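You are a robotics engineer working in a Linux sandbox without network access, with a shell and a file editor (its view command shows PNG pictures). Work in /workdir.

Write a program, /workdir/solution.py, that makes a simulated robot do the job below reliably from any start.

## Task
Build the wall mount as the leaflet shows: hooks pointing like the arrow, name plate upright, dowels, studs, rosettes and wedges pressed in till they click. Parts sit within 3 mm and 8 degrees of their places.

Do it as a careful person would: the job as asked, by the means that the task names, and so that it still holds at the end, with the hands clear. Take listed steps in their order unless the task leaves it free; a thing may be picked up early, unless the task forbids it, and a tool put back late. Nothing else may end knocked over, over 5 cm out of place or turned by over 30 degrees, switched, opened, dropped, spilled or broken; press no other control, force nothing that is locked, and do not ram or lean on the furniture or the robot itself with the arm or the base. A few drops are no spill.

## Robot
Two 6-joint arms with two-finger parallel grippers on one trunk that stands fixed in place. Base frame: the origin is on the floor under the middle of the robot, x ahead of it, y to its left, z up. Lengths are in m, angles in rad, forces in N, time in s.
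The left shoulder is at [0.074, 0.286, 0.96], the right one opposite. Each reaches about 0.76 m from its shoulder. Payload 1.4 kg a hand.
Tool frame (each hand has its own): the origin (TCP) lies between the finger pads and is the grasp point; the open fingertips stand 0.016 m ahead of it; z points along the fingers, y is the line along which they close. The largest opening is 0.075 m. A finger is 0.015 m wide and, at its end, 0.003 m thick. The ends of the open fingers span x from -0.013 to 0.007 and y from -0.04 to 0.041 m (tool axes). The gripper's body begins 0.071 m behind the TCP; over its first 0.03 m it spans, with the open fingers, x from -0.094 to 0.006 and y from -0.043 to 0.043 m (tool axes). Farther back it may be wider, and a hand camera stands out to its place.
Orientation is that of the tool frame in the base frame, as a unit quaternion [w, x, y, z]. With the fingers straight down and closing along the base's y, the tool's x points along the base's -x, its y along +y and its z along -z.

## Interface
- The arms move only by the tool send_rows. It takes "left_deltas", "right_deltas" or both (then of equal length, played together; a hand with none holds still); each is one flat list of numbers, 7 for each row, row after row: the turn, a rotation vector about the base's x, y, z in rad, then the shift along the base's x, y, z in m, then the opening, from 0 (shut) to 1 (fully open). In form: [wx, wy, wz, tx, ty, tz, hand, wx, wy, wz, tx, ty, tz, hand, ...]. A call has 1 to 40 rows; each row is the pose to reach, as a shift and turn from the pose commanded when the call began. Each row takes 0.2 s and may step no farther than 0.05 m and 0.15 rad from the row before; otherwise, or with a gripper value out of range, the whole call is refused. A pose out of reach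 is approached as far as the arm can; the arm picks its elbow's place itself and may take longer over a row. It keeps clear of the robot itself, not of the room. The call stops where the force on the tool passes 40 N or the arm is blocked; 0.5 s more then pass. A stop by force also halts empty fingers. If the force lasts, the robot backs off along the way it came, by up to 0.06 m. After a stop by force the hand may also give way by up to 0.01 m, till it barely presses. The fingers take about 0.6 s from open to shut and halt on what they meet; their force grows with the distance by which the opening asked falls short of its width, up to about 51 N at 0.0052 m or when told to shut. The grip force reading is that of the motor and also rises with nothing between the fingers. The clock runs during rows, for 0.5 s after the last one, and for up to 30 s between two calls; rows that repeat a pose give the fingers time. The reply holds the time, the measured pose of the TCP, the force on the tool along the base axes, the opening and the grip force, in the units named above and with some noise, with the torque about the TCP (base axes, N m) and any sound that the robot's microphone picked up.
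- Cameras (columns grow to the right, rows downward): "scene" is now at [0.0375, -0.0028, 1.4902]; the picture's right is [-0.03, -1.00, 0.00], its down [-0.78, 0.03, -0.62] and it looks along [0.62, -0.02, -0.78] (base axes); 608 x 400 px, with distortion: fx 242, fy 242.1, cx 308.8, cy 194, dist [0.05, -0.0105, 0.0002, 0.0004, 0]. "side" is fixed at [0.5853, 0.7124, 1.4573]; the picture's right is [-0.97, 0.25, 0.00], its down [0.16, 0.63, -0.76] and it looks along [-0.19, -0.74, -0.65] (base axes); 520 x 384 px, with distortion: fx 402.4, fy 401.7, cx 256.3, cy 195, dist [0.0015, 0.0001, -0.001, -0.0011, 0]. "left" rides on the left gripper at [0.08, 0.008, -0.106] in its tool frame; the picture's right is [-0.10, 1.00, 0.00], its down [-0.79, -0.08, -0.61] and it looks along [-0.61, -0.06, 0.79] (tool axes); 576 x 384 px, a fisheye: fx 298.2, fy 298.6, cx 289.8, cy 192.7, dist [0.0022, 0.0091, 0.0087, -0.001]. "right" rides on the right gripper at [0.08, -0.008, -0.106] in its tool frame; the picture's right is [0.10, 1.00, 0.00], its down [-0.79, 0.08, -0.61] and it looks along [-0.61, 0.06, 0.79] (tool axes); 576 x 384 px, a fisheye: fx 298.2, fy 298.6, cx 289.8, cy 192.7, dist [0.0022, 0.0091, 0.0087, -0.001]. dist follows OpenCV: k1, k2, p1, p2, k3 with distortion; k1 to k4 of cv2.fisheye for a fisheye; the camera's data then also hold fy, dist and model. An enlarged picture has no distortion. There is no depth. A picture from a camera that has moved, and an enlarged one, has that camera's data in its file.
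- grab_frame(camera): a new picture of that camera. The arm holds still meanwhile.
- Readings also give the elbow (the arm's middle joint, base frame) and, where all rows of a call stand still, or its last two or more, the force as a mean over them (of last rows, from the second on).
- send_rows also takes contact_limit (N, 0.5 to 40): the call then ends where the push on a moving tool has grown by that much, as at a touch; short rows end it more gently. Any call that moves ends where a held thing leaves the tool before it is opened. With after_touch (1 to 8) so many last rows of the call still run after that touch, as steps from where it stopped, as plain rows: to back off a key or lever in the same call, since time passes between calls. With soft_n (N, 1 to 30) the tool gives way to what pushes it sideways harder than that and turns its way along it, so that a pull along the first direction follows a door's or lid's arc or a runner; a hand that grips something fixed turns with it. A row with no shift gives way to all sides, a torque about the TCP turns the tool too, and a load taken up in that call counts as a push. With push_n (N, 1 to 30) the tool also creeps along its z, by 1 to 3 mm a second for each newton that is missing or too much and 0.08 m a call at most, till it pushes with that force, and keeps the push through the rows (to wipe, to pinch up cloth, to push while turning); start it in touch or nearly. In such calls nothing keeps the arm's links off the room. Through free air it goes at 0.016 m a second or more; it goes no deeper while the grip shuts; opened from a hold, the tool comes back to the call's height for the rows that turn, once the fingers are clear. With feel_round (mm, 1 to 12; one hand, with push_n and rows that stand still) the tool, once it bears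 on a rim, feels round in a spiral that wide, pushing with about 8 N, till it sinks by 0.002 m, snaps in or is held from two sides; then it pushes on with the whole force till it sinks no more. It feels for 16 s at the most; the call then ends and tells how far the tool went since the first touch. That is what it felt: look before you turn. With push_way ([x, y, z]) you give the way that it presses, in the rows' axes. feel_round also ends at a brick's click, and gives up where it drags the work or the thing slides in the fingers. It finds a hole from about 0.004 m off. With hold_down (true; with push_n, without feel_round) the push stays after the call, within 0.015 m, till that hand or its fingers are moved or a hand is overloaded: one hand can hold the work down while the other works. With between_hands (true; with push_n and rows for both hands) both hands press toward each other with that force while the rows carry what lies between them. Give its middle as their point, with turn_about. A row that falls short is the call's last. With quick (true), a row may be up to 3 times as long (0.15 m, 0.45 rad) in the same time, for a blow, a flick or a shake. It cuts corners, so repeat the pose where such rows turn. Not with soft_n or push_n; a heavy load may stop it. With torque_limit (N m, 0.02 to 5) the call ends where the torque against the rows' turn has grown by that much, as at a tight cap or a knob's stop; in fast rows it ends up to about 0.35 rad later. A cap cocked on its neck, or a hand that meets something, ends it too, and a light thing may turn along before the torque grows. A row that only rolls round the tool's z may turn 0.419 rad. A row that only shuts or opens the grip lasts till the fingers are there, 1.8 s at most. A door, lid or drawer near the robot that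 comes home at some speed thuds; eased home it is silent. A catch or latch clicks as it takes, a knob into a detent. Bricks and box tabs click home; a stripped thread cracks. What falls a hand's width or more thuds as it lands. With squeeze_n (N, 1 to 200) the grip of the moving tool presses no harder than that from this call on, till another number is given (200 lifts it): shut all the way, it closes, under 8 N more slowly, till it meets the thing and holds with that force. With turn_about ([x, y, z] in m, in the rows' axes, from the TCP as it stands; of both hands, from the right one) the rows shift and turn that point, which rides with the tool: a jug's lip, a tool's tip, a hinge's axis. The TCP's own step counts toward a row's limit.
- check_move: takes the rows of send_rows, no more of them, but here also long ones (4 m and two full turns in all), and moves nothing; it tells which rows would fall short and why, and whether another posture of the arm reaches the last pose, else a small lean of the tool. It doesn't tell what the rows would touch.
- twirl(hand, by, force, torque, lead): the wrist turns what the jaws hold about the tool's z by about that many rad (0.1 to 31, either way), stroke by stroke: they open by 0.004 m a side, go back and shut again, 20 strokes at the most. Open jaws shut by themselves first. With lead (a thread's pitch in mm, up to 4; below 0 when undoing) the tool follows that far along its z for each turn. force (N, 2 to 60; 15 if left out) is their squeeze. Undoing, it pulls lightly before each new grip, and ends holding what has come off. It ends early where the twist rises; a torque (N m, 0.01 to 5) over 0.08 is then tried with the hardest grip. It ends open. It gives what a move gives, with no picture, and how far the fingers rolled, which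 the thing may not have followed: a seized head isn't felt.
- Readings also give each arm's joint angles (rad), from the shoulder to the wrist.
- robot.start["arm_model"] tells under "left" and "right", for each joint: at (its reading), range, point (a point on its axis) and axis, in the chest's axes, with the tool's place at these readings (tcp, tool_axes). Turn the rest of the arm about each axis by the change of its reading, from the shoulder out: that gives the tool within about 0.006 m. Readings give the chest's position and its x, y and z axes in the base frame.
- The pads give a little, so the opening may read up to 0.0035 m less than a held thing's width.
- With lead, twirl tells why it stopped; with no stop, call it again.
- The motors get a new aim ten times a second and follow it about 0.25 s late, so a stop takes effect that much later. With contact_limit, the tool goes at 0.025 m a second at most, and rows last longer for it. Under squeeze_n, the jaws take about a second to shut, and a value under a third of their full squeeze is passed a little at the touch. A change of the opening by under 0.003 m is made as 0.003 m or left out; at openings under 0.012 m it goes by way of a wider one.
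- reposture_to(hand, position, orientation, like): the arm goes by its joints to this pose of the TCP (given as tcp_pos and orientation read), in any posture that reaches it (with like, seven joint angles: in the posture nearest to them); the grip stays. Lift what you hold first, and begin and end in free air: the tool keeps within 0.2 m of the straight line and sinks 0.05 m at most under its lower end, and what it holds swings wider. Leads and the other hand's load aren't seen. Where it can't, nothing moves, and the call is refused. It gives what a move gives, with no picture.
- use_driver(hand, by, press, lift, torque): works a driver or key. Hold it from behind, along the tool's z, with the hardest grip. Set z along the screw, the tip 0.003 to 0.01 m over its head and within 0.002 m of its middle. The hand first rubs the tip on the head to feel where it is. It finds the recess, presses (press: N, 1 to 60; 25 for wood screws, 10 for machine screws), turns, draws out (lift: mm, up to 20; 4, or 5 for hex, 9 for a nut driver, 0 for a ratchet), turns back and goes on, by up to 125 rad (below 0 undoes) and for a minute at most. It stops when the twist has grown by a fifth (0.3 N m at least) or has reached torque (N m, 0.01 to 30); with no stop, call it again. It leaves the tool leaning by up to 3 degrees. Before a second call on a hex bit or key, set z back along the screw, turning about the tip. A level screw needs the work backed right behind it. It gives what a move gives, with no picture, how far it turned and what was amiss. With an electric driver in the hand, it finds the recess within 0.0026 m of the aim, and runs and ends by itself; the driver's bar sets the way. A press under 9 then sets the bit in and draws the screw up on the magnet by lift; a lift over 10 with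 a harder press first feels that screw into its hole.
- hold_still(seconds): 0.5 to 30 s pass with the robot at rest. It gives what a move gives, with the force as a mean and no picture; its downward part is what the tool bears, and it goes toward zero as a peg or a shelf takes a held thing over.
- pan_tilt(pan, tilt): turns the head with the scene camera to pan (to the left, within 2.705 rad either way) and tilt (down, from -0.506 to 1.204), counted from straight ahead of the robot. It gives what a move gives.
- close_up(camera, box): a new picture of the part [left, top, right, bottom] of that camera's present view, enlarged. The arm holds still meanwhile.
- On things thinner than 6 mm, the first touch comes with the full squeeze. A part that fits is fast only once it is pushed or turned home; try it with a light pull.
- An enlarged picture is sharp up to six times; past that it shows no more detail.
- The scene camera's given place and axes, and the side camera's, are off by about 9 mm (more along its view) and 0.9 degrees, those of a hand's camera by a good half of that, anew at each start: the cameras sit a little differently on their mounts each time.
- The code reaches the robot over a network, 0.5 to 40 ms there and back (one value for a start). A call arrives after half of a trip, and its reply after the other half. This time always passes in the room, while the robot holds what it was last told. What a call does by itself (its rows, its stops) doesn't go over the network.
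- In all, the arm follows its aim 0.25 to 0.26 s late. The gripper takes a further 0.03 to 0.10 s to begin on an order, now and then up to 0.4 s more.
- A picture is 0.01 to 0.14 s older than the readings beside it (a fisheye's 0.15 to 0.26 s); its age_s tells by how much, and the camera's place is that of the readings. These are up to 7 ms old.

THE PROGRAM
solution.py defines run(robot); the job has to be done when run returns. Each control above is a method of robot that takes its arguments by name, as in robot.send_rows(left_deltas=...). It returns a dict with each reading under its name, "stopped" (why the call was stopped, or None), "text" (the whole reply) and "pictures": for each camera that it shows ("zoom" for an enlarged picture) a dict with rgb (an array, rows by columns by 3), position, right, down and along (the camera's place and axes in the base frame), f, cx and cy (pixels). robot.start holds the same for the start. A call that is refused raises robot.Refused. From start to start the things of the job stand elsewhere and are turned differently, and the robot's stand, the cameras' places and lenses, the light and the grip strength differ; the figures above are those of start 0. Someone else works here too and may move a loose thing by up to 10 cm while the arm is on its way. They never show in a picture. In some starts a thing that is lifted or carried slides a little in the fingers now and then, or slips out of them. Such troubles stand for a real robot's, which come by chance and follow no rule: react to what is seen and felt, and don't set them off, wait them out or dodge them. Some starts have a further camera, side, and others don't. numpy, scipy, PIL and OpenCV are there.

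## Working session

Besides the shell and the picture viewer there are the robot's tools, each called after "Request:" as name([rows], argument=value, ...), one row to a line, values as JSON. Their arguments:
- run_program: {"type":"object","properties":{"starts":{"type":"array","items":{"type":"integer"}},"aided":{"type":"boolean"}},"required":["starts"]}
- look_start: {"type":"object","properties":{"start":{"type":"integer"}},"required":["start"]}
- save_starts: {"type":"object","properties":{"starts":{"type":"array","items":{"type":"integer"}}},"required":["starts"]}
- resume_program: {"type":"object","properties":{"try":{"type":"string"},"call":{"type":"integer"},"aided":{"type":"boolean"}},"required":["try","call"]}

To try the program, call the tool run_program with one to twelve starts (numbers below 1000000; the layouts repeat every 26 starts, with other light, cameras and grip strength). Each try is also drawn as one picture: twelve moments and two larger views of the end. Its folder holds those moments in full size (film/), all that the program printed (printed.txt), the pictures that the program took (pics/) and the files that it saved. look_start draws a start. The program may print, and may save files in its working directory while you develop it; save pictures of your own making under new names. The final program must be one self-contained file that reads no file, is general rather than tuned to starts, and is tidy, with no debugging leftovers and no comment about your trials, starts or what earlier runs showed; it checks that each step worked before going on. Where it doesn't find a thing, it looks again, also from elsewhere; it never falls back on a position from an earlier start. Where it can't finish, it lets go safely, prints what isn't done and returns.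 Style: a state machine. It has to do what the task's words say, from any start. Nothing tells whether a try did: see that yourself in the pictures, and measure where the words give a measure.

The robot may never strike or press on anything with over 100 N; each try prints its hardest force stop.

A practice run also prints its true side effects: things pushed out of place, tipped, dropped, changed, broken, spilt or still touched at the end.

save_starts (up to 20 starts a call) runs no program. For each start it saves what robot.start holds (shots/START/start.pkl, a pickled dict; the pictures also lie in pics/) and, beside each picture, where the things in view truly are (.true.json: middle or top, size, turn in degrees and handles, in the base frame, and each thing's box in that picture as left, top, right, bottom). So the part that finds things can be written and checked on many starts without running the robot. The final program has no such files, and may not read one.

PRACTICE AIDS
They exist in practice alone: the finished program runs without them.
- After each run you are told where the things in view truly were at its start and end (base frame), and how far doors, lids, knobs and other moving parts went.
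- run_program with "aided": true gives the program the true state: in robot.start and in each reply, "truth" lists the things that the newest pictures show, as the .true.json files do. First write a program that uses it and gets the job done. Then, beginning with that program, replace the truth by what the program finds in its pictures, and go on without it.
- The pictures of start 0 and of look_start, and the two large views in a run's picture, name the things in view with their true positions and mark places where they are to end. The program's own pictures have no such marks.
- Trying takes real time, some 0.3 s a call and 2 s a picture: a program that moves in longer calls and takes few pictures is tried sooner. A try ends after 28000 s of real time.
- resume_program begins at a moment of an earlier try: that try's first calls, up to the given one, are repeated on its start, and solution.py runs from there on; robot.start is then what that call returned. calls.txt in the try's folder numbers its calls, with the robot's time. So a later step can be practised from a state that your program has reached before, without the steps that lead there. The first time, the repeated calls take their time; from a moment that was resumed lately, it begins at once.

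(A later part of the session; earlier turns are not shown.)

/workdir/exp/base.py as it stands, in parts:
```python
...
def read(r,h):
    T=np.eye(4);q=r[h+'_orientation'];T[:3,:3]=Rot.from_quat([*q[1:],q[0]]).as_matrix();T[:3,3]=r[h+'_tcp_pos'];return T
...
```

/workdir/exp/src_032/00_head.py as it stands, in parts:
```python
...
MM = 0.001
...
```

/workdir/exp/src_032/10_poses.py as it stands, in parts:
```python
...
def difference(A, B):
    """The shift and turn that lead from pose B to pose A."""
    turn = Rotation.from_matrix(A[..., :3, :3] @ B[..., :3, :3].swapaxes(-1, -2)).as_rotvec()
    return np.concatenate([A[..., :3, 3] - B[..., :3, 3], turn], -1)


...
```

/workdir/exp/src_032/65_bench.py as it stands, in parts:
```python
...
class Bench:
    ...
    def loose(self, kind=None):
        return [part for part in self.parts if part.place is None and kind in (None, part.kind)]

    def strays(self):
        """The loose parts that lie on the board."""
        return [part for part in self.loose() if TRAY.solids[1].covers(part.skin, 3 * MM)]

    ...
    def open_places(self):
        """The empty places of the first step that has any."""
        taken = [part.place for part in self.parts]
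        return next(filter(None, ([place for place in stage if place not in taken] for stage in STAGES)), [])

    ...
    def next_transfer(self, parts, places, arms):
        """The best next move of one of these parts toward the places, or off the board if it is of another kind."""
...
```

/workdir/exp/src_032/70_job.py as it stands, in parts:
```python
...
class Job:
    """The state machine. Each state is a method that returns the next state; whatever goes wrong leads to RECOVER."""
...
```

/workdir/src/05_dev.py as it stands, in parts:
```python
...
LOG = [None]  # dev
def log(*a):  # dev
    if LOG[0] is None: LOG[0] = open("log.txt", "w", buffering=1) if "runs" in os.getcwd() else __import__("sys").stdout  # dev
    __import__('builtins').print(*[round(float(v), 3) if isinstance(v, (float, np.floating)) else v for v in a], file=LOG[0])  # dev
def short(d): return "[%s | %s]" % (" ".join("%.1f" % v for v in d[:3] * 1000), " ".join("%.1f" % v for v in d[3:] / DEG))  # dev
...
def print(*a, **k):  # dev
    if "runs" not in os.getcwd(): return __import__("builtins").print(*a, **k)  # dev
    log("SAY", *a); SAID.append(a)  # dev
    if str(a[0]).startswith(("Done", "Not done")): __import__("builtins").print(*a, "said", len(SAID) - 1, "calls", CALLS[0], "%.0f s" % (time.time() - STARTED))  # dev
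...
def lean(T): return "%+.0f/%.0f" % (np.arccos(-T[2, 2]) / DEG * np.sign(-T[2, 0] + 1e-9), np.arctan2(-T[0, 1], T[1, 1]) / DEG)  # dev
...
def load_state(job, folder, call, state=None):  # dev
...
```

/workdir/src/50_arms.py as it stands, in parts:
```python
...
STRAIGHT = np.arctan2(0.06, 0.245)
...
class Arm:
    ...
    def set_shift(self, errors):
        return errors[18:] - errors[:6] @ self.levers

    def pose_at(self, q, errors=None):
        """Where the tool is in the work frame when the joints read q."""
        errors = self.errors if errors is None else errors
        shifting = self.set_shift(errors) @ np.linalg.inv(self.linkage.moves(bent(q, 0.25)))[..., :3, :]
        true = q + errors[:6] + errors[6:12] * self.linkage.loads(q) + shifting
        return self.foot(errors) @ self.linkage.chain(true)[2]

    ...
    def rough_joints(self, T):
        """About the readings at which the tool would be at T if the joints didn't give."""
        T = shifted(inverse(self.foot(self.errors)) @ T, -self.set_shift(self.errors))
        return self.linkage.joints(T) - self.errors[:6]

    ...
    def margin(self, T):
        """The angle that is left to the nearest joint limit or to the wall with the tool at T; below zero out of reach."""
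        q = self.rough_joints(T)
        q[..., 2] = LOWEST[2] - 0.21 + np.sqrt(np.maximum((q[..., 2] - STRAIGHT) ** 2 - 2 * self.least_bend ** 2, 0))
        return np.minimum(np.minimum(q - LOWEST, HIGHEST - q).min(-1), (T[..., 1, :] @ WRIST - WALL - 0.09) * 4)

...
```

```bash
cd /workdir; cat lib.py | head -120; ls runs | tr '\n' ' '; cat src/58_planning.py
```

```text
import glob as _g
for _f in sorted(_g.glob('/workdir/src/*.py')): exec(compile(open(_f).read(),_f,'exec'))
import pickle,json,glob,time,sys
np.set_printoptions(precision=4,suppress=True,linewidth=200)
def loadpic(f):
    p=json.load(open(f[:-4]+'.json')); p={k:(np.array(v) if isinstance(v,list) else v) for k,v in p.items()}
    p['rgb']=cv2.imread(f)[:,:,::-1].copy(); return p
def overlay(view,items,scale=2,others=(),gamma=0.8):
    im=cv2.resize((255*(view.rgb/255.)**gamma).astype('u1'),None,fx=scale,fy=scale,interpolation=cv2.INTER_CUBIC)
    for k,(s,T) in enumerate(items):
        o=outline(view,s,T,[x for j,x in enumerate(items) if j!=k]+list(others))
        for u in view.project(o.points):
            cv2.circle(im,(int((u[0]+.5)*scale*16-8),int((u[1]+.5)*scale*16-8)),12,(255,0,0) if k==0 else (0,255,0),-1,cv2.LINE_AA,4)
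    return im
def show(ims,out='v/a.png',cols=2):
    h=max(i.shape[0] for i in ims);w=max(i.shape[1] for i in ims);M=np.zeros((h*((len(ims)+cols-1)//cols),w*cols,3),'u1')
    for k,i in enumerate(ims): M[(k//cols)*h:(k//cols)*h+i.shape[0],(k%cols)*w:(k%cols)*w+i.shape[1]]=i if i.ndim==3 else i[...,None]
    cv2.imwrite('/workdir/'+out,M[:,:,::-1])
def kept(run):
    L=pickle.load(open(f'/workdir/runs/{run}/keep.pkl','rb'))
    for k in L:
        v=View.__new__(View);v.__dict__.update(k['state']);v.blurs={};k['view']=v
    return L
def asview(d):
    v=View.__new__(View);v.__dict__.update(d);v.blurs={};v.faint=.15;return v
def mosaics():
    return {s:{**d,'m':asview(d['m']),'wide':asview(d['wide'])} for s,d in pickle.load(open('/workdir/v/mos.pkl','rb')).items()}
def shape_named(n):
    return gripper_shape(n) if isinstance(n,int) else TRAY if n=='tray' else LEAFLET if n=='leaflet' else next(k for k in KINDS if k.name==n).shape
def fits(run,tag=None,kind=None):
    L=[]
    with open(f'/workdir/runs/{run}/fits.pkl','rb') as f:
        while True:
            try: d=pickle.load(f)
            except EOFError: break
            if tag in (None,d['tag']) and kind in (None,d['items'][0][0]): L.append(SimpleNamespace(run=run,name=d['items'][0][0],T=d['items'][0][1],**d))
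    return L
def opened(d):
    f=[picfiles(d.run)[d.shot]]
    d.view=View(loadpic(f[0]));d.view.pose=d.pose;d.shape=shape_named(d.name);d.hid=[(shape_named(n),T) for n,T in d.others];d.tool=d.others[0][1];d.file=f[0]
    return d
@functools.lru_cache(None)
def picfiles(run):
    calls=[int(l.split()[0][1:]) for l in open(f'/workdir/runs/{run}/log.txt') if l.startswith('  #') and l.split()[1] in ('grab_frame','close_up')]
    fs=sorted((f for f in glob.glob(f'/workdir/runs/{run}/pics/*.png') if '/000_' not in f),key=lambda f:int(f.split('/')[-1].split('_')[0]))
    assert len(fs)==len(calls),(len(fs),len(calls))
    return dict(zip(calls,fs))

def job_at(run,state,nth=-1):
    """The job as it was on the nth entry into a state."""
    calls=[];c=0
    for l in open(f'/workdir/runs/{run}/log.txt'):
        if l.startswith('  #'): c=int(l.split()[0][1:])
        if l.startswith('== '+state): calls.append(c)
    job=Job(SimpleNamespace(start={}));load_state(job,f'/workdir/runs/{run}',calls[nth],state);return job
002_start0 003_start1 003_start10 003_start2 003_start3 003_start4 003_start5 003_start6 003_start7 003_start8 003_start9 004_start0 004_start11 004_start12 004_start13 004_start14 004_start15 004_start16 004_start17 004_start18 004_start19 005_start11 006_start11 006_start19 007_start11 008_start11 009_start11 010_start19 011_start11 011_start19 012_start11 012_start15 012_start19 013_start14 013_start37 013_start41 013_start45 013_start7 014_start14 014_start37 014_start41 014_start45 014_start7 016_start26 016_start27 016_start28 016_start34 016_start40 016_start71 017_start28 017_start34 018_start52 018_start54 018_start58 018_start60 018_start61 018_start66 018_start97 019_start53 019_start55 019_start56 019_start57 019_start59 019_start62 020_start53 021_start63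 021_start64 021_start65 021_start67 021_start68 021_start69 021_start70 022_start78 022_start79 022_start82 022_start83 022_start87 022_start88 022_start92 023_start123 023_start80 023_start81 023_start84 023_start85 023_start86 023_start89 024_start86 025_start86 026_start86 027_start86 028_start86 029_start86 030_start86 031_start86 032_start105 032_start109 032_start110 032_start112 032_start113 032_start116 032_start118 033_start20 033_start21 033_start22 033_start23 033_start24 033_start25 034_start25 # ---------------------------------------------------------------- planning

# From roomy to tight: the play of each open finger, the room at its side in mm, the room below it, and the cost.
ROOMS = ((7 * MM, 4, 2.5 * MM, 0.0), (4.5 * MM, 2, 1.5 * MM, 0.35), (2.5 * MM, 1, 0.7 * MM, 1.1),
         (2 * MM, 0, 0.0, 4.0))
# How unsure it is to put a part down in each of its rests for a new grip; None where that isn't done.
UNSURE = {DOWEL: (0.3, 0.5), BATTEN: (0.2, None, None), PLATE: (0.2, None, None, 1.0, 1.0), STUD: (None, 0.8, 0.8),
          ROSETTE: (0.3, 0.3, 0.6, 0.6), HOOK: (0.2, 0.3, 0.3, 0.3, None, None), WEDGE: (0.9, 0.3, 1.5, None)}

# A part is let go this far over the ground if the fingers reach below it.
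DROP_HEIGHT = 6 * MM

Station = namedtuple("Station", "pose tool play place")
Transfer = namedtuple("Transfer", "arm part width retreat source target cost")


class Surroundings:
    """The things that a hand has to keep clear of, and the tool poses at which something has gone wrong."""

    def __init__(self, relief, failures=()):
        self.relief, self.failures = relief, failures
        self.grown = [relief.grown(side) for _, side, _, _ in ROOMS]

    def room(self, tools, widths, retreats):
        """For each tool pose, the first of ROOMS that it has, also on its way back; len(ROOMS) if none."""
        def clear(chosen, k, points, shares):
            for share in shares:
                poses = (tools[chosen] @ pose(np.outer(retreats[chosen], -EZ * share))).astype(np.float32)
                chosen = chosen[self.grown[k].clearance(apply(poses, points)) > ROOMS[k][2]]
            return chosen

        found = np.full(len(tools), len(ROOMS))
        for width in np.unique(widths):
            chosen = np.flatnonzero((widths == width) & (self.grown[0].clearance(wrist_points(tools)) > 0))
            for k in reversed(range(len(ROOMS))):
                gap = round((width + 2 * ROOMS[k][0]) / MM)
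                chosen = clear(chosen, k, finger_points(gap, round(width / MM)), (0, 0.5, 1))
                if k >= 2:
                    chosen = clear(chosen, 0 if k == 2 else k, body_points(gap + (6 if k == 2 else 0)), (0, 1))
                found[chosen] = k
        return found

    def drawbacks(self, tools, points):
        """What it costs at each tool pose that the camera doesn't see these points, that it is too low to see the
        tray well, or that the pose has failed before."""
        eyes = tools[:, :3] @ CAMERA
        costs = 1 - self.relief.openness(eyes, points[::len(points) // 9 + 1]) + 25 * np.maximum(0.06 - eyes[:, 2], 0)
        for failure in self.failures:
            near = np.flatnonzero(np.linalg.norm(tools[:, :3, 3] - failure[:3, 3], axis=1) < 0.03)
            if len(near):
                far, turn = apart(tools[near], failure)
                costs[near] += 1.5 * np.exp(-(far / 0.015) ** 2 - (turn / 0.3) ** 2)
        return costs

    def free_spots(self, radius, count, highest):
        """Level spots up to that height with that much room around them, roomiest first, as (x, y, z)."""
        heights = self.relief.heights[::2, ::2]
        level = (cv2.dilate(heights, None) - cv2.erode(heights, None) < MM) & (heights < highest + MM)
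        x, y = np.moveaxis(np.moveaxis(np.indices(heights.shape), 0, -1) * 2 * MM + Relief.CORNER, -1, 0)
        level &= (x > MAT[0]) & (x < MAT[1]) & (np.abs(y) < MAT[2] + 0.1)
        room = cv2.distanceTransform(level.astype(np.uint8), cv2.DIST_L2, 3) * 2 * MM
        merit = np.where(room > radius, np.minimum(room, radius + 0.02) - 0.04 * np.hypot(x + 0.1, y) + 1, 0)
        spots = []
        while len(spots) < count and merit.max() > 0:
            best = np.unravel_index(merit.argmax(), merit.shape)
            spots.append((x[best], y[best], heights[best]))
            merit[np.hypot(x - x[best], y - y[best]) < 0.06] = 0
        return spots


def strain(arm, tools):
    """The cost of each tool pose for an arm: infinite out of reach, and rising toward the joints' limits."""
    margin = arm.margin(tools)
    return np.where(margin > 0.06, 0.5 * np.maximum(1 - margin / 0.4, 0) ** 2 + 5 * np.maximum(0.18 - margin, 0), np.inf)


class Stop:
    """A pose of a part, with what it costs each arm to hold it there in each grip."""

    def __init__(self, kind, grips, T, arms, toll=0.0, place=None, rise=0.02, floor=TABLE):
        poses = alike(kind, T)
        self.kind, self.pose, self.toll, self.place, self.grips = kind, T, toll, place, grips
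        up = poses[:, 2, :3]
        level = (np.abs(up @ grips.poses[:, :3, 1].T) < 0.52) & (up @ grips.poses[:, :3, 2].T < -0.4)
        which, self.grip = np.nonzero(level)
        self.poses = poses[which]
        self.tools = self.poses @ grips.poses[self.grip]
        self.keep((self.tools[:, 2, :3] @ GRIPPER_CORNERS.T).min(1) + self.tools[:, 2, 3] > floor + 0.7 * MM)
        self.costs = np.array([np.maximum(strain(arm, self.tools), strain(arm, shifted(self.tools, EZ * rise)))
                               for arm in arms]) + 0.3 * (1 - self.tools[:, 2, 2] ** 2) * (2 if place else 1)
        self.rooms = None
        self.tabulate()

    def keep(self, chosen):
        self.grip, self.poses, self.tools = self.grip[chosen], self.poses[chosen], self.tools[chosen]

    def tabulate(self):
        reached = np.isfinite(self.costs).any(0)
        self.keep(reached)
        self.costs = self.costs[:, reached]
        self.rooms = None if self.rooms is None else self.rooms[reached]
        self.table = np.full((len(self.costs), len(self.grips.poses)), np.inf, np.float32)
        for row, costs in zip(self.table, self.costs):
            np.minimum.at(row, self.grip, costs)

    def check(self, surroundings):
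        """Adds what the things around cost; until then, the costs are hopeful."""
        self.rooms = surroundings.room(self.tools, self.grips.widths[self.grip], self.grips.retreats[self.grip])
        self.costs = self.costs + np.array([room[3] for room in ROOMS] + [np.inf])[self.rooms]
        self.tabulate()
        self.costs += 0.6 * surroundings.drawbacks(self.tools, apply(self.pose, self.kind.shape.skin))
        self.tabulate()

    def station(self, arm_index, grip):
        best = np.where(self.grip == grip, self.costs[arm_index], np.inf).argmin()
        return Station(self.poses[best], self.tools[best], ROOMS[self.rooms[best]][0], self.place)


def stops_between(kind, grips, arms, surroundings, on_board=True, drop=0.0):
    """The poses in which a part may be let go, so far over the ground, to be taken anew; a pale one would hardly
    show on the board."""
    highest = BOARD if on_board and kind.colour != "pale" else 0
    stops = [Stop(kind, grips, T, arms, 0.4, floor=T[2, 3]) for T in kind.seats
             if surroundings.relief.clearance(apply(T, kind.shape.skin)) > -MM]
    for rest, toll in zip(kind.rests, UNSURE[kind]):
        if toll is not None:
            radius = np.linalg.norm(apply(rest.pose, kind.shape.corners)[:, :2], axis=1).max()
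            for spot in surroundings.free_spots(min(radius, 0.045) + 8 * MM, 12, highest):
                for yaw in np.arange(0, max(rest.period, 0.1) - 0.01, np.pi / 6):
                    T = flat_pose(*spot, yaw) @ rest.pose
                    if surroundings.grown[0].clearance(apply(T, kind.shape.skin)) > -MM:
                        stops.append(Stop(kind, grips, shifted(T, EZ * drop), arms, toll, floor=spot[2]))
    return stops


def stops_at(places, grips, arms):
    """The poses in which a part may be let go at these places; short of home, it has to be pressed afterwards."""
    return [Stop(place.kind, grips, shifted(place.pose, EZ * short), arms, 0.8 * (short > 0) + short * 90, place,
                 place.travel + 5 * MM - short)
            for place in places for short in np.arange(0, place.travel - 4 * MM if place.clicks else MM, 3 * MM)]


def cheapest_route(start, stops, goals, surroundings, most):
    """The cost and the legs (arm's index, grip, stop, next stop) of the best way to a goal in so many legs at most."""
    weakness, nodes = start.grips.weakness + 1, [start, *stops, *goals]
    tolls = np.array([node.toll for node in nodes], np.float32)
    tables = np.array([node.table for node in nodes]).reshape(len(nodes), -1)
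    while True:
        left = np.where(np.arange(len(nodes)) > len(stops), tolls, np.inf)
        choices = []
        for _ in range(most):
            ahead = np.flatnonzero(np.isfinite(left))
            onward = tables[ahead] + left[ahead, None]
            totals = tables + (onward.min(0, initial=np.inf) + np.tile(weakness, 2)).astype(np.float32)
            choices.append((totals.argmin(1), ahead[onward.argmin(0)] if len(ahead) else None))
            left = np.where(np.arange(len(nodes)) > len(stops), tolls, totals.min(1) + tolls)
        if not np.isfinite(left[0]):
            return np.inf, []
        legs, visited = [], [0]
        for holds, targets in reversed(choices):
            if visited[-1] <= len(stops):
                hold = holds[visited[-1]]
                legs.append((*divmod(hold, len(weakness)), nodes[visited[-1]], nodes[targets[hold]]))
                visited.append(targets[hold])
        unchecked = [k for k in set(visited) if nodes[k].rooms is None]
        if not unchecked:
            return left[0], legs
        for k in unchecked:
            nodes[k].check(surroundings)
            tables[k] = nodes[k].table.ravel()


def plan_transfer(part, places, arms, surroundings, most):
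    """The first leg of the best way to bring a part to one of the places, or off the board if none are given."""
    kind, grips, sunk = part.kind, grips_of(part.kind), -surroundings.relief.grown(-1).clearance(part.skin)
    if kind in (BATTEN, PLATE) and not lies_level(part):
        grips = also_askew(grips)
    start = Stop(kind, grips, shifted(part.pose, EZ * sunk * (MM < sunk < 3.5 * MM)), arms)
    start.check(surroundings)
    if not len(start.tools):
        return None
    stops = stops_between(kind, grips, arms, surroundings) if most > 1 and places else []
    goals = stops_at(places, grips, arms) if places else stops_between(kind, grips, arms, surroundings, on_board=False)
    cost, legs = cheapest_route(start, stops, goals, surroundings, most)
    if not legs and most > 1 and not lies_level(part):
        cost, legs = cheapest_route(start, [], stops_between(kind, grips, arms, surroundings, False, DROP_HEIGHT), surroundings, 1)
        cost += 9
    if not legs:
        return None
    log("route", kind.name, cost, [(int(a), (t.pose[:3, 3] / MM).round().tolist(), round(float(t.pose[2, 2]), 1)) for a, _, _, t in legs])  # dev
    arm, grip, source, target = legs[0]
    return Transfer(arms[arm], part, grips.widths[grip], grips.retreats[grip],
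                    source.station(arm, grip), target.station(arm, grip), cost)


def plan_release(transfer, held, places, surroundings):
    """Where to let go of a part that lies in the tool frame at held: at one of the places, else on a free spot."""
    kind, arms = transfer.part.kind, [transfer.arm]
    grips = SimpleNamespace(poses=inverse(held)[None], widths=np.array([transfer.width]),
                            retreats=np.array([transfer.retreat]))
    for drop in (None, 0.0, DROP_HEIGHT):
        stops = stops_at(places, grips, arms) if drop is None else stops_between(kind, grips, arms, surroundings, drop=drop)
        stops = [stop for stop in stops if len(stop.tools)]
        for stop in stops:
            stop.check(surroundings)
        best = min(stops, key=lambda stop: stop.toll + stop.table.min(), default=None)
        if best and len(best.tools):
            return best.station(0, 0)
    return None


def cheapest_pose(arms, tools, costs):
    """The arm and the tool pose with the least of these costs; None if all are infinite."""
    arm, best = np.unravel_index(costs.argmin(), costs.shape)
    return (arms[arm], tools[best]) if np.isfinite(costs[arm, best]) else None


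def plan_look(part, arms, surroundings):
    """The arm and the tool pose from which its camera sees a part best; None if there is none."""
    yaws, tilts, backs = box_corners(np.arange(-150, 151, 15) * DEG, np.arange(-20, 61, 10) * DEG, (0.075, 0.11, 0.15)).T
    tools = np.array([tool_pose(part.middle, yaw, tilt) @ pose((-0.015, 0, -back))
                      for yaw, tilt, back in zip(yaws, tilts, backs)])
    costs = np.array([strain(arm, tools) for arm in arms]) + tilts ** 2 + 6 * backs
    clear = np.minimum(*map(surroundings.grown[0].clearance, (apply(tools, hand_points(FULL_GAP)), wrist_points(tools))))
    return cheapest_pose(arms, tools, np.where(clear > 0.015, costs + 2 * surroundings.drawbacks(tools, part.skin), np.inf))


@functools.lru_cache(maxsize=None)
def touching_poses(yaws):
    """Tool poses in which the shut fingers have their lowest spot at the origin."""
    tools = []
    for yaw, tilt, lean in itertools.product(yaws, range(-30, 56, 5), range(-45, 46, 5)):
        T = tool_pose((0, 0, 0), yaw * DEG, tilt * DEG) @ pose(R=rotation(EX * lean * DEG))
        if T[2, 2] < -0.55:
            corners = apply(T, box_corners((FINGER[0, 1], FINGER_EDGE), (-3 * MM, 3 * MM), [TIP]))
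            lowness = np.exp((corners[:, 2].min() - corners[:, 2]) / MM)
            tools.append(shifted(T, -np.average(corners, 0, lowness)))
    return np.array(tools)


def plan_touch(spot, arms, surroundings, yaws=range(-150, 151, 15), stroke=np.zeros(3), beside=None):
    """The arm and the tool pose with which the shut fingers touch a spot and can go on by the stroke; None if none can.

    Beside is the relief of a thing that they have to come down past.
    """
    tools = shifted(touching_poses(yaws), spot)
    shifts = np.linspace(0, stroke, 4 if stroke.any() else 1)
    costs = np.array([np.max([strain(arm, shifted(tools, by)) for by in (*shifts, EZ * 0.02)], axis=0) for arm in arms])
    fingers, body = finger_points(0, 0), body_points(0)
    keep = np.isfinite(costs).any(0) & (beside is None or beside.clearance(apply(tools, fingers)) > 0)
    tools, costs = tools[keep], costs[:, keep]
    if not keep.any():
        return None
    costs += 2 * (1 - tools[:, 2, 2] ** 2) + 0.1 * (tools[:, 0, 0] + 1) + 0.3 * surroundings.drawbacks(tools, spot[None])
    ways = [shifted(tools, by).astype(np.float32) for by in shifts]
    bodies = [surroundings.grown[0].clearance(apply(way, body)) for way in ways]
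    tolls = np.full(len(tools), np.inf)
    for grown, (_, _, below, toll) in reversed(list(zip(surroundings.grown, ROOMS))):
        tolls[np.min(bodies + [grown.clearance(apply(way, fingers)) for way in ways], axis=0) > below] = toll
    return cheapest_pose(arms, tools, costs + tolls)


def plan_shove(part, arms, surroundings):
    """The arm, the tool pose, the stroke and the downward force with which the shut fingers move a part to where it is
    easier to take; None if they can't. They push it from the side where there is room, else they draw it by its top."""
    kind, skin, relief = part.kind, part.skin, surroundings.relief
    low, high = skin[:, 2].min(), skin[:, 2].max()
    crowding = Relief(cv2.GaussianBlur(np.maximum(relief.heights - np.float32(low), 0), (0, 0), 25))

    def cost(stroke):
        T = shifted(part.pose, stroke - EZ * max(relief.clearance(skin + stroke), 0))
        end, stop = part.middle + stroke, Stop(kind, grips_of(kind), T, arms)
        stop.check(surroundings)
        remoteness = np.abs(end[:2] - (-0.12, 0)) @ (16, 8)
        return min(stop.table.min(), 4) + 100 * (crowding.at(end) + overhang(kind, T, relief)) + remoteness

    least = min(relief.clearance(skin), 0) - 1.5 * MM
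    strokes = sorted((stroke for length in (0.015, 0.035, 0.06) for stroke in drum(0, 0, length, [0])
                      if relief.clearance(skin + np.linspace(stroke / 12, stroke, 12)[:, None]).min() > least
                      and part.middle[0] + stroke[0] > min(MAT[0] + 0.03, part.middle[0] - MM)), key=cost)
    beside = Relief().plus(shapes_of([part])).grown(2)
    for stroke, gap in itertools.product(strokes[:20], (7 * MM, 14 * MM)):
        way, offsets = unit(stroke), (skin - part.middle) * (1, 1, 0)
        back = gap - (offsets @ way)[np.abs(offsets @ np.cross(EZ, way)) < 5 * MM].min()
        spot = part.middle - way * back
        spot[2] = max(surroundings.grown[2].at(spot) + 2.6 * MM, low + 2.6 * MM, high - 8 * MM)
        tried = any(np.linalg.norm(apply(T, EZ * TIP) - spot) < 0.012 for T in surroundings.failures)
        if spot[2] < high - 2 * MM and not tried:
            found = plan_touch(spot, arms, surroundings, stroke=stroke + way * (gap - 3 * MM), beside=beside)
            if found:
                return *found, stroke + way * (gap - 3 * MM), 0
    top = skin[(skin[:, 2] - np.linalg.norm((skin - part.middle)[:, :2], axis=1)).argmax()]
    for stroke in strokes[:4]:
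        found = plan_touch(top, arms, surroundings, stroke=stroke)
        if found:
            return *found, stroke, 6
    return None
```

```bash
cd /workdir; cat > exp/replan.py <<'EOF'
from lib import *
import builtins,re as _re
import lib
for run in sys.argv[1:]:
    L=open(f'/workdir/runs/{run}/log.txt').read().split('\n');c=0;todo=[];last=None
    for l in L:
        if l.startswith('  #'): c=int(l.split()[0][1:])
        if l.startswith('== PLAN'): last=c
        if l.startswith('plan ') and last is not None: todo.append((last,l.split()[1],float(l.split()[2])));last=None
    out=[];lib.LOG[0]=open('/dev/null','w');t=time.process_time()
    for c,hand,cost in todo:
        job=Job(SimpleNamespace(start={}));load_state(job,f'/workdir/runs/{run}',c,'PLAN')
        b=job.bench;places=b.open_places()
        if not places: continue
        kind=places[0].kind;parts=b.strays() or b.loose(kind)
        tr=b.next_transfer(parts,places,job.rig.arms)
        new=tr.cost if tr else np.inf
        out.append('%s %s%.1f>%s%.1f%s'%(kind.name[:3],hand[0],cost,tr.arm.hand[0] if tr else '-',new,' !!' if new>cost+0.8 else ''))
    builtins.print(run,'lb',[round(a.least_bend,2) for a in job.rig.arms],'%.0fs'%(time.process_time()-t),' | '.join(out),flush=True)
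EOF
(timeout 560 ./py exp/replan.py 033_start25 033_start21 022_start87 > /tmp/r1.txt 2>&1 &) ; timeout 560 ./py exp/replan.py 033_start20 022_start83 021_start64 > /tmp/r2.txt 2>&1; sleep 5; cat /tmp/r1.txt /tmp/r2.txt
```

```text
033_start25 lb [np.float64(0.37), np.float64(0.39)] 65s dow r1.5>r1.6 | dow l1.5>l1.6 | dow r1.0>r1.0 | dow r1.8>r2.0 | bat l1.1>l1.1 | bat r1.1>r1.1 | bat l1.1>l1.1 | pla r1.4>r2.9 !! | pla r1.5>r1.9 | stu r2.3>r2.4 | stu l2.8>l3.0 | ros r1.7>r1.8 | ros l2.2>l2.2 | hoo l2.0>l2.2 | hoo l2.1>l2.2 | hoo l1.2>l1.3 | hoo l3.8>l3.9 | hoo l2.5>l2.6 | hoo r1.0>r1.1 | wed r2.1>r2.1 | wed r2.1>r2.1 | wed r4.3>r4.3 | wed r4.3>r6.3 !!
033_start21 lb [np.float64(0.36), np.float64(0.21)] 73s dow l1.5>l1.6 | dow l2.3>r2.5 | dow r2.6>r2.6 | dow r4.9>r4.9 | dow l3.7>l3.7 | bat r1.6>r1.6 | bat l1.1>l1.1 | pla l2.1>l2.9 | stu l2.5>l2.5 | stu l2.8>l2.9 | ros l1.9>l1.9 | ros l4.0>l4.0 | ros l2.3>l2.3 | hoo l1.2>l1.2 | hoo l2.6>l2.7 | hoo l1.4>l1.4 | hoo l1.0>l1.0 | hoo l4.0>l4.0 | hoo l2.7>l2.7 | hoo l1.2>l1.2 | wed r2.1>r2.1 | wed r3.6>r3.6 | wed r6.2>r6.2 | wed l4.3>l4.3 | wed r6.3>r6.3 | wed l4.3>l4.3
022_start87 lb [np.float64(0.2), np.float64(0.43)] 51s dow r2.3>r2.0 | dow l1.7>l1.7 | dow r1.0>r1.0 | dow r1.6>r1.6 | bat r1.2>r1.3 | bat l1.1>l1.1 | pla l3.0>l3.1 | stu l2.8>l2.8 | stu l2.9>l2.9 | ros l2.0>l2.2 | ros l4.6>l4.6 | ros r2.5>r2.6 | hoo l1.3>l1.3 | hoo l1.6>l1.7 | hoo l1.3>l1.4 | hoo l2.8>l2.8 | hoo l1.3>l1.3 | wed r2.1>r2.1 | wed r2.5>r2.7 | wed r4.3>r4.3 | wed r6.2>r6.2 | wed l4.3>l4.3
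033_start20 lb [np.float64(0.18), np.float64(0.19)] 99s dow r1.6>r1.6 | dow l2.4>l2.4 | dow r1.0>r1.0 | dow r3.2>r3.2 | bat r1.1>r1.1 | bat l2.6>l2.6 | bat l1.4>l1.4 | pla r5.6>-inf !! | pla r3.1>-inf !! | stu l2.9>l2.9 | stu r3.0>r3.1 | ros r2.2>r2.2 | ros l2.2>l2.2 | ros r5.2>r5.2 | ros r2.9>r2.9 | hoo l1.5>l1.5 | hoo l2.7>l2.7 | hoo r1.3>r1.3 | hoo l2.7>l2.7 | hoo l1.4>l1.5 | hoo l3.7>l3.7 | hoo l1.2>l1.2 | hoo l5.4>l5.5 | hoo l3.0>l3.0 | hoo r1.1>r1.1 | wed r2.1>r2.1 | wed r2.1>r2.1 | wed r4.3>r4.3 | wed r6.2>r6.2 | wed l4.3>l4.3
022_start83 lb [np.float64(0.2), np.float64(0.27)] 73s dow l1.9>l2.2 | dow r2.9>r3.2 | dow r1.4>r1.4 | dow r2.1>r2.3 | dow r2.1>r2.2 | bat r1.5>r1.6 | bat l1.1>l1.1 | pla l4.5>l10.2 !! | pla l3.2>-inf !! | stu l2.4>l2.4 | stu l2.8>l2.8 | ros l1.9>l1.9 | ros l2.8>l2.8 | hoo l1.2>l1.3 | hoo l2.6>l2.7 | hoo l1.4>l1.5 | hoo l1.3>l1.4 | hoo l2.8>l2.9 | hoo l1.3>l1.3 | wed r2.1>r2.1 | wed r4.0>r4.0 | wed l2.1>l2.1 | wed r6.2>r6.2 | wed l4.3>l4.3 | wed r6.4>r6.4 | wed l4.3>l4.3
021_start64 lb [np.float64(0.31), np.float64(0.08)] 41s dow r1.5>r1.5 | dow r1.7>r1.9 | dow r1.5>r1.5 | dow r1.6>r1.7 | bat l1.4>l1.5 | bat r1.1>r1.1 | pla r1.9>r2.5 | pla r1.8>r2.4 | stu r2.3>r2.4 | stu r2.8>r2.8 | ros r1.8>r1.8 | ros r2.8>r3.0 | hoo r1.8>r2.2 | hoo l2.4>l2.4 | hoo r1.2>r1.2 | hoo l1.7>l1.7 | hoo l2.5>l2.5 | hoo r1.0>r1.0 | wed r2.1>r2.1 | wed r2.1>r2.1 | wed r4.3>r4.3 | wed r4.3>r4.3
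```

```bash
cd /workdir; grep -n -A8 "def margin" exp/src_032/50_arms.py; cat > exp/platebend.py <<'EOF'
from lib import *
import builtins,lib
lib.LOG[0]=open('/dev/null','w')
for run in sys.argv[1:]:
    L=open(f'/workdir/runs/{run}/log.txt').read().split('\n');c=0;todo=[]
    for l in L:
        if l.startswith('  #'): c=int(l.split()[0][1:])
        if l.startswith(('== RELEASE plate','== ENTER plate','== GRASP plate')): todo.append((c,l.split()[1]))
    for c,st in todo:
        job=Job(SimpleNamespace(start={}));load_state(job,f'/workdir/runs/{run}',c,st)
        a=job.arm;T=job.target.tool if st!='GRASP' else job.transfer.source.tool
        br=a.rough_joints(T)[2]-STRAIGHT
        builtins.print(run,st,a.hand,bool(job.target.place),'b now %.2f'%(a.q[2]-STRAIGHT),'rough %.2f'%br,'lb %.2f'%a.least_bend,'c',(a.set_shift(a.errors)/MM).round(1),'margin %.2f'%a.margin(T),'lean',lean(T),(T[:3,3]/MM).round(),'offset',short(difference(a.tool,a.pose_at(a.q))),'q',a.q.round(2))
EOF
timeout 550 ./py exp/platebend.py 033_start20 022_start83 023_start86 032_start112 022_start87 033_start21 021_start64 018_start60 019_start57 018_start61
```

```text
161:    def margin(self, T):
162-        """The angle that is left to the nearest joint limit or to the wall with the tool at T; below zero out of reach."""
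163-        q = self.unloaded(T)
164-        # The elbow is straight at 0.24 and has to keep some bend; more so where the wrist's error shortens the reach.
165-        q[..., 2] = LOWEST[2] - 0.21 + np.sqrt(np.maximum((q[..., 2] - 0.24) ** 2 - 3 * max(self.errors[3], 0), 0))
166-        return np.minimum(np.minimum(q - LOWEST, HIGHEST - q).min(-1), (T[..., 1, :] @ WRIST - WALL - 0.09) * 4)
167-
168-    def make_up(self, goal, share):
169-        """Lets the next moves make up for that share of how far the tool has missed this goal."""
033_start20 GRASP right False b now 1.52 rough 1.52 lb 0.18 c [-4.   3.8  6.5] margin 0.96 lean +35/90 [-158.  -12.   20.] offset [0.7 -1.5 0.1 | 0.2 0.1 -0.1] q [ 0.41  0.67  1.76  0.46  0.99 -1.06]
033_start20 ENTER right False b now 1.82 rough 1.83 lb 0.18 c [-4.2  3.8  6.9] margin 0.48 lean -55/120 [-160. -225.   55.] offset [-0.3 -0.3 -0.2 | -0.0 -0.0 -0.0] q [ 0.51  0.75  2.06  0.35  2.51 -1.56]
033_start20 RELEASE right False b now 1.82 rough 1.83 lb 0.18 c [-4.2  3.8  6.9] margin 0.48 lean -55/120 [-160. -225.   55.] offset [-0.3 -0.3 -0.2 | -0.0 -0.0 -0.0] q [ 0.5   0.76  2.06  0.34  2.51 -1.57]
033_start20 GRASP right True b now 1.82 rough 1.85 lb 0.17 c [-3.9  3.4  7. ] margin 0.39 lean -40/120 [-159. -226.   58.] offset [-0.5 -0.1 -0.2 | -0.0 -0.0 -0.1] q [ 0.49  0.56  2.06  0.52  2.25 -1.59]
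033_start20 ENTER right True b now 0.22 rough 0.31 lb 0.16 c [-3.5  3.6  7. ] margin -0.01 lean +50/90 [  0. -15.  37.] offset [0.0 -1.0 0.3 | -0.0 0.2 -0.2] q [ 0.24  1.38  0.46  1.05  0.7  -1.19]
033_start20 RELEASE right True b now 0.22 rough 0.31 lb 0.16 c [-3.5  3.6  7. ] margin -0.01 lean +50/90 [  0. -15.  37.] offset [0.0 -1.0 0.3 | -0.0 0.2 -0.2] q [ 0.24  1.38  0.46  1.05  0.7  -1.19]
022_start83 GRASP left False b now 1.49 rough 1.52 lb 0.17 c [-3.5  5.2  1.6] margin 0.81 lean -5/-67 [-166.  248.   20.] offset [0.2 0.6 0.0 | -0.2 0.2 0.2] q [ 0.03  0.68  1.73  0.8   1.67 -1.1 ]
022_start83 ENTER left False b now 0.89 rough 0.90 lb 0.17 c [-3.7  5.7  1.4] margin 0.47 lean -5/-30 [-107.  230.   20.] offset [0.9 -1.4 0.1 | -0.1 -0.2 0.0] q [ 0.01  1.03  1.13  1.08  1.63 -0.48]
022_start83 RELEASE left False b now 0.87 rough 0.90 lb 0.17 c [-3.7  5.7  1.4] margin 0.47 lean -5/-30 [-107.  230.   20.] offset [0.9 -1.4 0.1 | -0.1 -0.2 0.0] q [ 0.01  1.05  1.11  1.09  1.63 -0.48]
022_start83 GRASP left True b now 2.08 rough 2.02 lb 0.15 c [-3.1  5.6  2.3] margin 1.00 lean +49/-30 [-116.  235.   18.] offset [-0.4 0.7 -0.2 | -0.1 0.0 0.2] q [-0.27  0.49  2.32 -0.32  1.   -0.55]
022_start83 ENTER left True b now 0.38 rough 0.36 lb 0.14 c [-2.7  5.7  2.7] margin 0.08 lean +50/-90 [ 0. 15. 37.] offset [0.4 0.7 0.1 | -0.0 0.2 0.1] q [ 0.17  1.31  0.62  1.04  0.72 -1.28]
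022_start83 RELEASE left True b now 0.38 rough 0.36 lb 0.14 c [-2.7  5.7  2.7] margin 0.08 lean +50/-90 [ 0. 15. 37.] offset [0.4 0.7 0.1 | -0.0 0.2 0.1] q [ 0.17  1.31  0.62  1.04  0.72 -1.28]
023_start86 GRASP left False b now 1.22 rough 1.27 lb 0.14 c [-2.4  5.3 -1.6] margin 0.73 lean -0/4 [-171.   32.   20.] offset [-0.1 0.0 0.4 | 0.1 -0.0 -0.1] q [0.41 0.81 1.46 0.87 1.57 0.41]
023_start86 ENTER left False b now 0.88 rough 0.85 lb 0.11 c [-1.5  5.4 -0.9] margin 0.18 lean +0/120 [-22. 240.  20.] offset [-0.4 0.7 0.3 | 0.0 0.2 0.0] q [-0.14  1.03  1.12  0.97  1.59  1.89]
023_start86 RELEASE left False b now 0.87 rough 0.85 lb 0.11 c [-1.5  5.4 -0.9] margin 0.18 lean +0/120 [-22. 240.  20.] offset [-0.4 0.7 0.3 | 0.0 0.2 0.0] q [-0.14  1.04  1.11  0.97  1.59  1.88]
023_start86 GRASP left True b now 1.15 rough 1.14 lb 0.10 c [-1.3  5.3 -0.7] margin 0.80 lean +45/-60 [-22. 242.  19.] offset [0.0 0.4 0.2 | -0.3 0.2 0.1] q [-0.27  0.9   1.39  0.6   0.84 -1.29]
023_start86 GRASP left True b now 1.12 rough 1.11 lb 0.10 c [-1.4  4.3 -0.4] margin 0.28 lean -30/94 [-59.   6.  39.] offset [-0.5 -0.2 -0.1 | 0.2 0.1 0.0] q [0.15 0.93 1.36 0.72 1.07 1.75]
023_start86 ENTER left True b now 0.43 rough 0.41 lb 0.19 c [ 4.8  2.1 -0.3] margin 0.10 lean -30/90 [ 0. 12. 39.] offset [-0.3 -0.9 0.5 | 0.2 0.2 -0.0] q [0.14 1.31 0.67 1.07 1.07 1.66]
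023_start86 RELEASE left True b now 0.43 rough 0.41 lb 0.19 c [ 4.8  2.1 -0.3] margin 0.10 lean -30/90 [ 0. 12. 39.] offset [-0.3 -0.9 0.5 | 0.2 0.2 -0.0] q [0.14 1.31 0.67 1.07 1.07 1.66]
032_start112 GRASP left False b now 1.24 rough 1.26 lb 0.20 c [5.  4.  3.1] margin 0.73 lean -0/4 [-171.   32.   20.] offset [0.7 1.7 0.7 | 0.0 0.0 0.0] q [0.41 0.8  1.48 0.85 1.58 0.42]
032_start112 ENTER left False b now 0.87 rough 0.85 lb 0.17 c [3.7 4.4 2.9] margin 0.18 lean +0/120 [-22. 240.  20.] offset [-0.3 1.4 -0.0 | 0.1 0.3 0.3] q [-0.14  1.03  1.11  0.98  1.59  1.88]
032_start112 RELEASE left False b now 0.86 rough 0.85 lb 0.17 c [3.7 4.4 2.9] margin 0.18 lean +0/120 [-22. 240.  20.] offset [-0.3 1.4 -0.0 | 0.1 0.3 0.3] q [-0.14  1.04  1.1   0.98  1.59  1.88]
032_start112 GRASP left True b now 1.14 rough 1.15 lb 0.19 c [4.7 4.1 3.6] margin 0.81 lean +45/-60 [-23. 242.  19.] offset [-0.2 0.1 -0.0 | -0.2 0.1 0.1] q [-0.27  0.9   1.38  0.61  0.83 -1.3 ]
032_start112 ENTER left True b now 0.40 rough 0.41 lb 0.17 c [3.8 4.5 3.7] margin 0.12 lean +45/-90 [ 0. -2. 38.] offset [-0.2 -1.4 0.3 | -0.1 0.2 -0.1] q [ 0.23  1.27  0.64  1.01  0.83 -1.33]
032_start112 RELEASE left True b now 0.40 rough 0.41 lb 0.17 c [3.8 4.5 3.7] margin 0.12 lean +45/-90 [ 0. -2. 38.] offset [-0.2 -1.4 0.3 | -0.1 0.2 -0.1] q [ 0.23  1.27  0.64  1.01  0.83 -1.33]
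032_start112 GRASP left True b now 0.37 rough 0.41 lb 0.15 c [2.8 5.7 3.3] margin 0.14 lean -29/90 [-1. 14. 39.] offset [0.0 -0.6 -0.0 | 0.3 0.0 -0.1] q [0.12 1.31 0.61 1.15 1.06 1.63]
032_start112 ENTER left True b now 0.44 rough 0.42 lb 0.14 c [2.6 5.2 3.2] margin 0.16 lean -30/90 [ 0. 12. 39.] offset [-0.2 -1.0 -0.1 | 0.1 0.1 -0.1] q [0.14 1.3  0.69 1.06 1.07 1.67]
032_start112 RELEASE left True b now 0.44 rough 0.42 lb 0.14 c [2.6 5.2 3.2] margin 0.16 lean -30/90 [ 0. 12. 39.] offset [-0.2 -1.0 -0.1 | 0.1 0.1 -0.1] q [0.14 1.3  0.69 1.06 1.07 1.67]
032_start112 GRASP left False b now 0.57 rough 0.61 lb 0.20 c [5.  7.4 3.3] margin 0.23 lean +1/90 [-48.   2.  39.] offset [-0.0 -0.6 0.1 | 0.3 0.1 -0.1] q [0.32 1.11 0.81 1.21 1.57 1.82]
022_start87 GRASP left True b now 2.29 rough 2.21 lb 0.20 c [ 5.3 -3.4  0.1] margin 0.84 lean +50/-29 [-201.    6.   18.] offset [-0.0 -0.1 -0.0 | -0.0 0.2 -0.1] q [ 0.71  0.41  2.53 -0.69  1.72  0.16]
022_start87 ENTER left True b now 0.46 rough 0.47 lb 0.17 c [ 3.9 -3.4 -0.3] margin 0.19 lean +50/-90 [ 0. 15. 37.] offset [0.6 0.3 0.1 | 0.1 0.1 0.1] q [ 0.25  1.26  0.71  0.86  0.72 -1.16]
022_start87 RELEASE left True b now 0.45 rough 0.47 lb 0.17 c [ 3.9 -3.4 -0.3] margin 0.19 lean +50/-90 [ 0. 15. 37.] offset [0.6 0.3 0.1 | 0.1 0.1 0.1] q [ 0.26  1.27  0.69  0.87  0.72 -1.16]
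033_start21 GRASP left True b now 1.71 rough 1.72 lb 0.38 c [18.8  3.6 -3.1] margin 0.23 lean -25/90 [-158.   -5.   20.] offset [-0.1 -0.6 0.1 | 0.1 0.0 -0.2] q [0.24 0.64 1.95 0.38 1.13 1.8 ]
033_start21 ENTER left True b now 0.50 rough 0.58 lb 0.39 c [19.3  4.6 -4. ] margin -0.01 lean -25/90 [ 0. -5. 39.] offset [-3.2 0.2 0.0 | 0.2 -0.0 -0.1] q [0.19 1.25 0.74 0.99 1.12 1.74]
033_start21 RELEASE left True b now 0.50 rough 0.58 lb 0.39 c [19.3  4.6 -4. ] margin -0.01 lean -25/90 [ 0. -5. 39.] offset [-3.2 0.2 0.0 | 0.2 -0.0 -0.1] q [0.19 1.25 0.74 0.99 1.12 1.74]
021_start64 GRASP right True b now 1.97 rough 1.97 lb 0.06 c [-0.5 -3.3  0.8] margin 0.78 lean +50/82 [-188.  -20.   18.] offset [-0.2 -0.0 -0.3 | 0.1 0.1 -0.1] q [ 0.2   0.5   2.21  0.07  0.79 -1.07]
021_start64 ENTER right True b now 0.48 rough 0.47 lb 0.13 c [ 2.2 -5.3  0.6] margin 0.22 lean +50/90 [ 0.  1. 37.] offset [-0.2 1.5 0.7 | 0.1 0.0 -0.1] q [ 0.19  1.26  0.72  0.94  0.74 -1.25]
021_start64 RELEASE right True b now 0.48 rough 0.47 lb 0.13 c [ 2.2 -5.3  0.6] margin 0.22 lean +50/90 [ 0.  1. 37.] offset [-0.2 1.5 0.7 | 0.1 0.0 -0.1] q [ 0.19  1.26  0.72  0.94  0.74 -1.25]
021_start64 GRASP right True b now 0.42 rough 0.41 lb 0.13 c [ 2.1 -5.5  0.3] margin 0.16 lean -30/-91 [ 1. -1. 38.] offset [0.2 -1.3 -0.2 | -0.0 0.2 -0.0] q [0.14 1.27 0.66 1.11 1.07 1.75]
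021_start64 ENTER right True b now 0.42 rough 0.37 lb 0.13 c [ 2.1 -5.9 -0.3] margin 0.11 lean -30/-90 [ 0.  4. 39.] offset [-0.4 0.8 -0.0 | -0.1 0.2 0.2] q [0.16 1.31 0.66 1.07 1.08 1.77]
021_start64 RELEASE right True b now 0.42 rough 0.37 lb 0.13 c [ 2.1 -5.9 -0.3] margin 0.11 lean -30/-90 [ 0.  4. 39.] offset [-0.4 0.8 -0.0 | -0.1 0.2 0.2] q [0.16 1.31 0.66 1.07 1.08 1.77]
018_start60 GRASP left False b now 1.20 rough 1.23 lb 0.04 c [0.2 1.  4.3] margin 0.70 lean -1/4 [-172.   31.   21.] offset [0.4 0.9 0.6 | 0.1 0.0 0.1] q [0.41 0.82 1.44 0.89 1.58 0.42]
018_start60 ENTER left False b now 0.86 rough 0.85 lb 0.08 c [0.8 0.9 4.4] margin 0.18 lean +0/120 [-22. 240.  20.] offset [-0.5 -1.3 0.0 | 0.0 0.2 -0.1] q [-0.15  1.03  1.1   0.99  1.59  1.88]
018_start60 RELEASE left False b now 0.85 rough 0.85 lb 0.08 c [0.8 0.9 4.4] margin 0.18 lean +0/120 [-22. 240.  20.] offset [-0.5 -1.3 0.0 | 0.0 0.2 -0.1] q [-0.15  1.05  1.09  0.99  1.59  1.88]
018_start60 GRASP left True b now 1.13 rough 1.13 lb 0.09 c [1.2 0.8 4.7] margin 0.80 lean +45/-60 [-24. 242.  19.] offset [-0.2 -1.3 -0.2 | -0.2 0.1 -0.0] q [-0.27  0.91  1.37  0.61  0.83 -1.29]
018_start60 ENTER left True b now 0.46 rough 0.40 lb 0.08 c [0.7 1.1 5. ] margin 0.18 lean +45/-90 [ 0. -2. 38.] offset [0.3 -0.5 0.1 | -0.0 0.2 0.4] q [ 0.23  1.25  0.7   0.95  0.83 -1.31]
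018_start60 RELEASE left True b now 0.46 rough 0.40 lb 0.08 c [0.7 1.1 5. ] margin 0.18 lean +45/-90 [ 0. -2. 38.] offset [0.3 -0.5 0.1 | -0.0 0.2 0.4] q [ 0.23  1.25  0.7   0.95  0.83 -1.31]
019_start57 GRASP left False b now 1.50 rough 1.52 lb 0.16 c [-3.2  3.6  2.1] margin 0.81 lean -5/-67 [-166.  248.   20.] offset [0.1 -0.1 0.4 | -0.2 0.1 0.1] q [ 0.03  0.68  1.74  0.79  1.67 -1.11]
019_start57 ENTER left False b now 0.90 rough 0.90 lb 0.16 c [-3.3  4.   2. ] margin 0.47 lean -5/-30 [-107.  230.   20.] offset [1.2 0.7 0.0 | -0.1 -0.0 0.2] q [ 0.01  1.03  1.14  1.07  1.64 -0.47]
019_start57 RELEASE left False b now 0.90 rough 0.90 lb 0.16 c [-3.3  4.   2. ] margin 0.47 lean -5/-30 [-107.  230.   20.] offset [1.2 0.7 0.0 | -0.1 -0.0 0.2] q [ 0.01  1.03  1.14  1.07  1.64 -0.47]
019_start57 GRASP left True b now 2.08 rough 2.02 lb 0.15 c [-3.1  3.8  2.9] margin 1.00 lean +49/-30 [-117.  235.   18.] offset [-0.3 -0.8 0.0 | -0.0 -0.0 0.1] q [-0.28  0.49  2.32 -0.33  1.   -0.56]
019_start57 ENTER left True b now 0.35 rough 0.36 lb 0.15 c [-2.8  3.7  3.5] margin 0.08 lean +50/-90 [ 0. 15. 37.] offset [-0.6 -0.6 -0.1 | 0.0 0.3 0.2] q [ 0.16  1.32  0.59  1.07  0.71 -1.29]
019_start57 RELEASE left True b now 0.35 rough 0.36 lb 0.15 c [-2.8  3.7  3.5] margin 0.08 lean +50/-90 [ 0. 15. 37.] offset [-0.6 -0.6 -0.1 | 0.0 0.3 0.2] q [ 0.16  1.32  0.59  1.07  0.71 -1.29]
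018_start61 GRASP left True b now 2.28 rough 2.21 lb 0.15 c [ 2.7 -4.  -0.1] margin 0.84 lean +50/-29 [-201.    6.   18.] offset [0.0 0.1 -0.1 | -0.0 0.1 0.0] q [ 0.71  0.41  2.52 -0.66  1.71  0.16]
018_start61 ENTER left True b now 0.43 rough 0.47 lb 0.15 c [ 2.7 -4.  -0.1] margin 0.21 lean +50/-90 [ 0. 15. 37.] offset [-1.0 -0.4 2.4 | 0.0 -0.5 0.2] q [ 0.25  1.28  0.67  0.88  0.72 -1.17]
018_start61 ENTER left False b now 0.95 rough 0.94 lb 0.20 c [ 5.3 -5.3 -0.2] margin 0.69 lean +50/-30 [-113. -223.   19.] offset [1.5 1.4 0.1 | -0.0 0.0 -0.0] q [ 0.92  1.09  1.19 -0.    1.86  0.29]
018_start61 RELEASE left False b now 0.94 rough 0.94 lb 0.20 c [ 5.3 -5.3 -0.2] margin 0.69 lean +50/-30 [-113. -223.   19.] offset [1.5 1.4 0.1 | -0.0 0.0 -0.0] q [ 0.92  1.1   1.18 -0.01  1.86  0.29]
018_start61 GRASP left True b now 0.95 rough 0.78 lb 0.20 c [ 4.9 -4.9 -0.1] margin 0.52 lean +50/-30 [ -98. -232.   18.] offset [-0.6 -0.8 -0.1 | 0.0 -0.0 -0.3] q [0.92 1.06 1.19 0.04 1.85 0.3 ]
018_start61 ENTER left True b now 0.46 rough 0.44 lb 0.17 c [ 3.9 -4.3 -0.2] margin 0.15 lean +50/-90 [ 0. -1. 37.] offset [-0.1 1.0 1.0 | 0.1 -0.1 0.5] q [ 0.28  1.27  0.7   0.83  0.72 -1.13]
018_start61 RELEASE left True b now 0.46 rough 0.44 lb 0.17 c [ 3.9 -4.3 -0.2] margin 0.15 lean +50/-90 [ 0. -1. 37.] offset [-0.1 1.0 1.0 | 0.1 -0.1 0.5] q [ 0.28  1.27  0.7   0.83  0.72 -1.13]
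```

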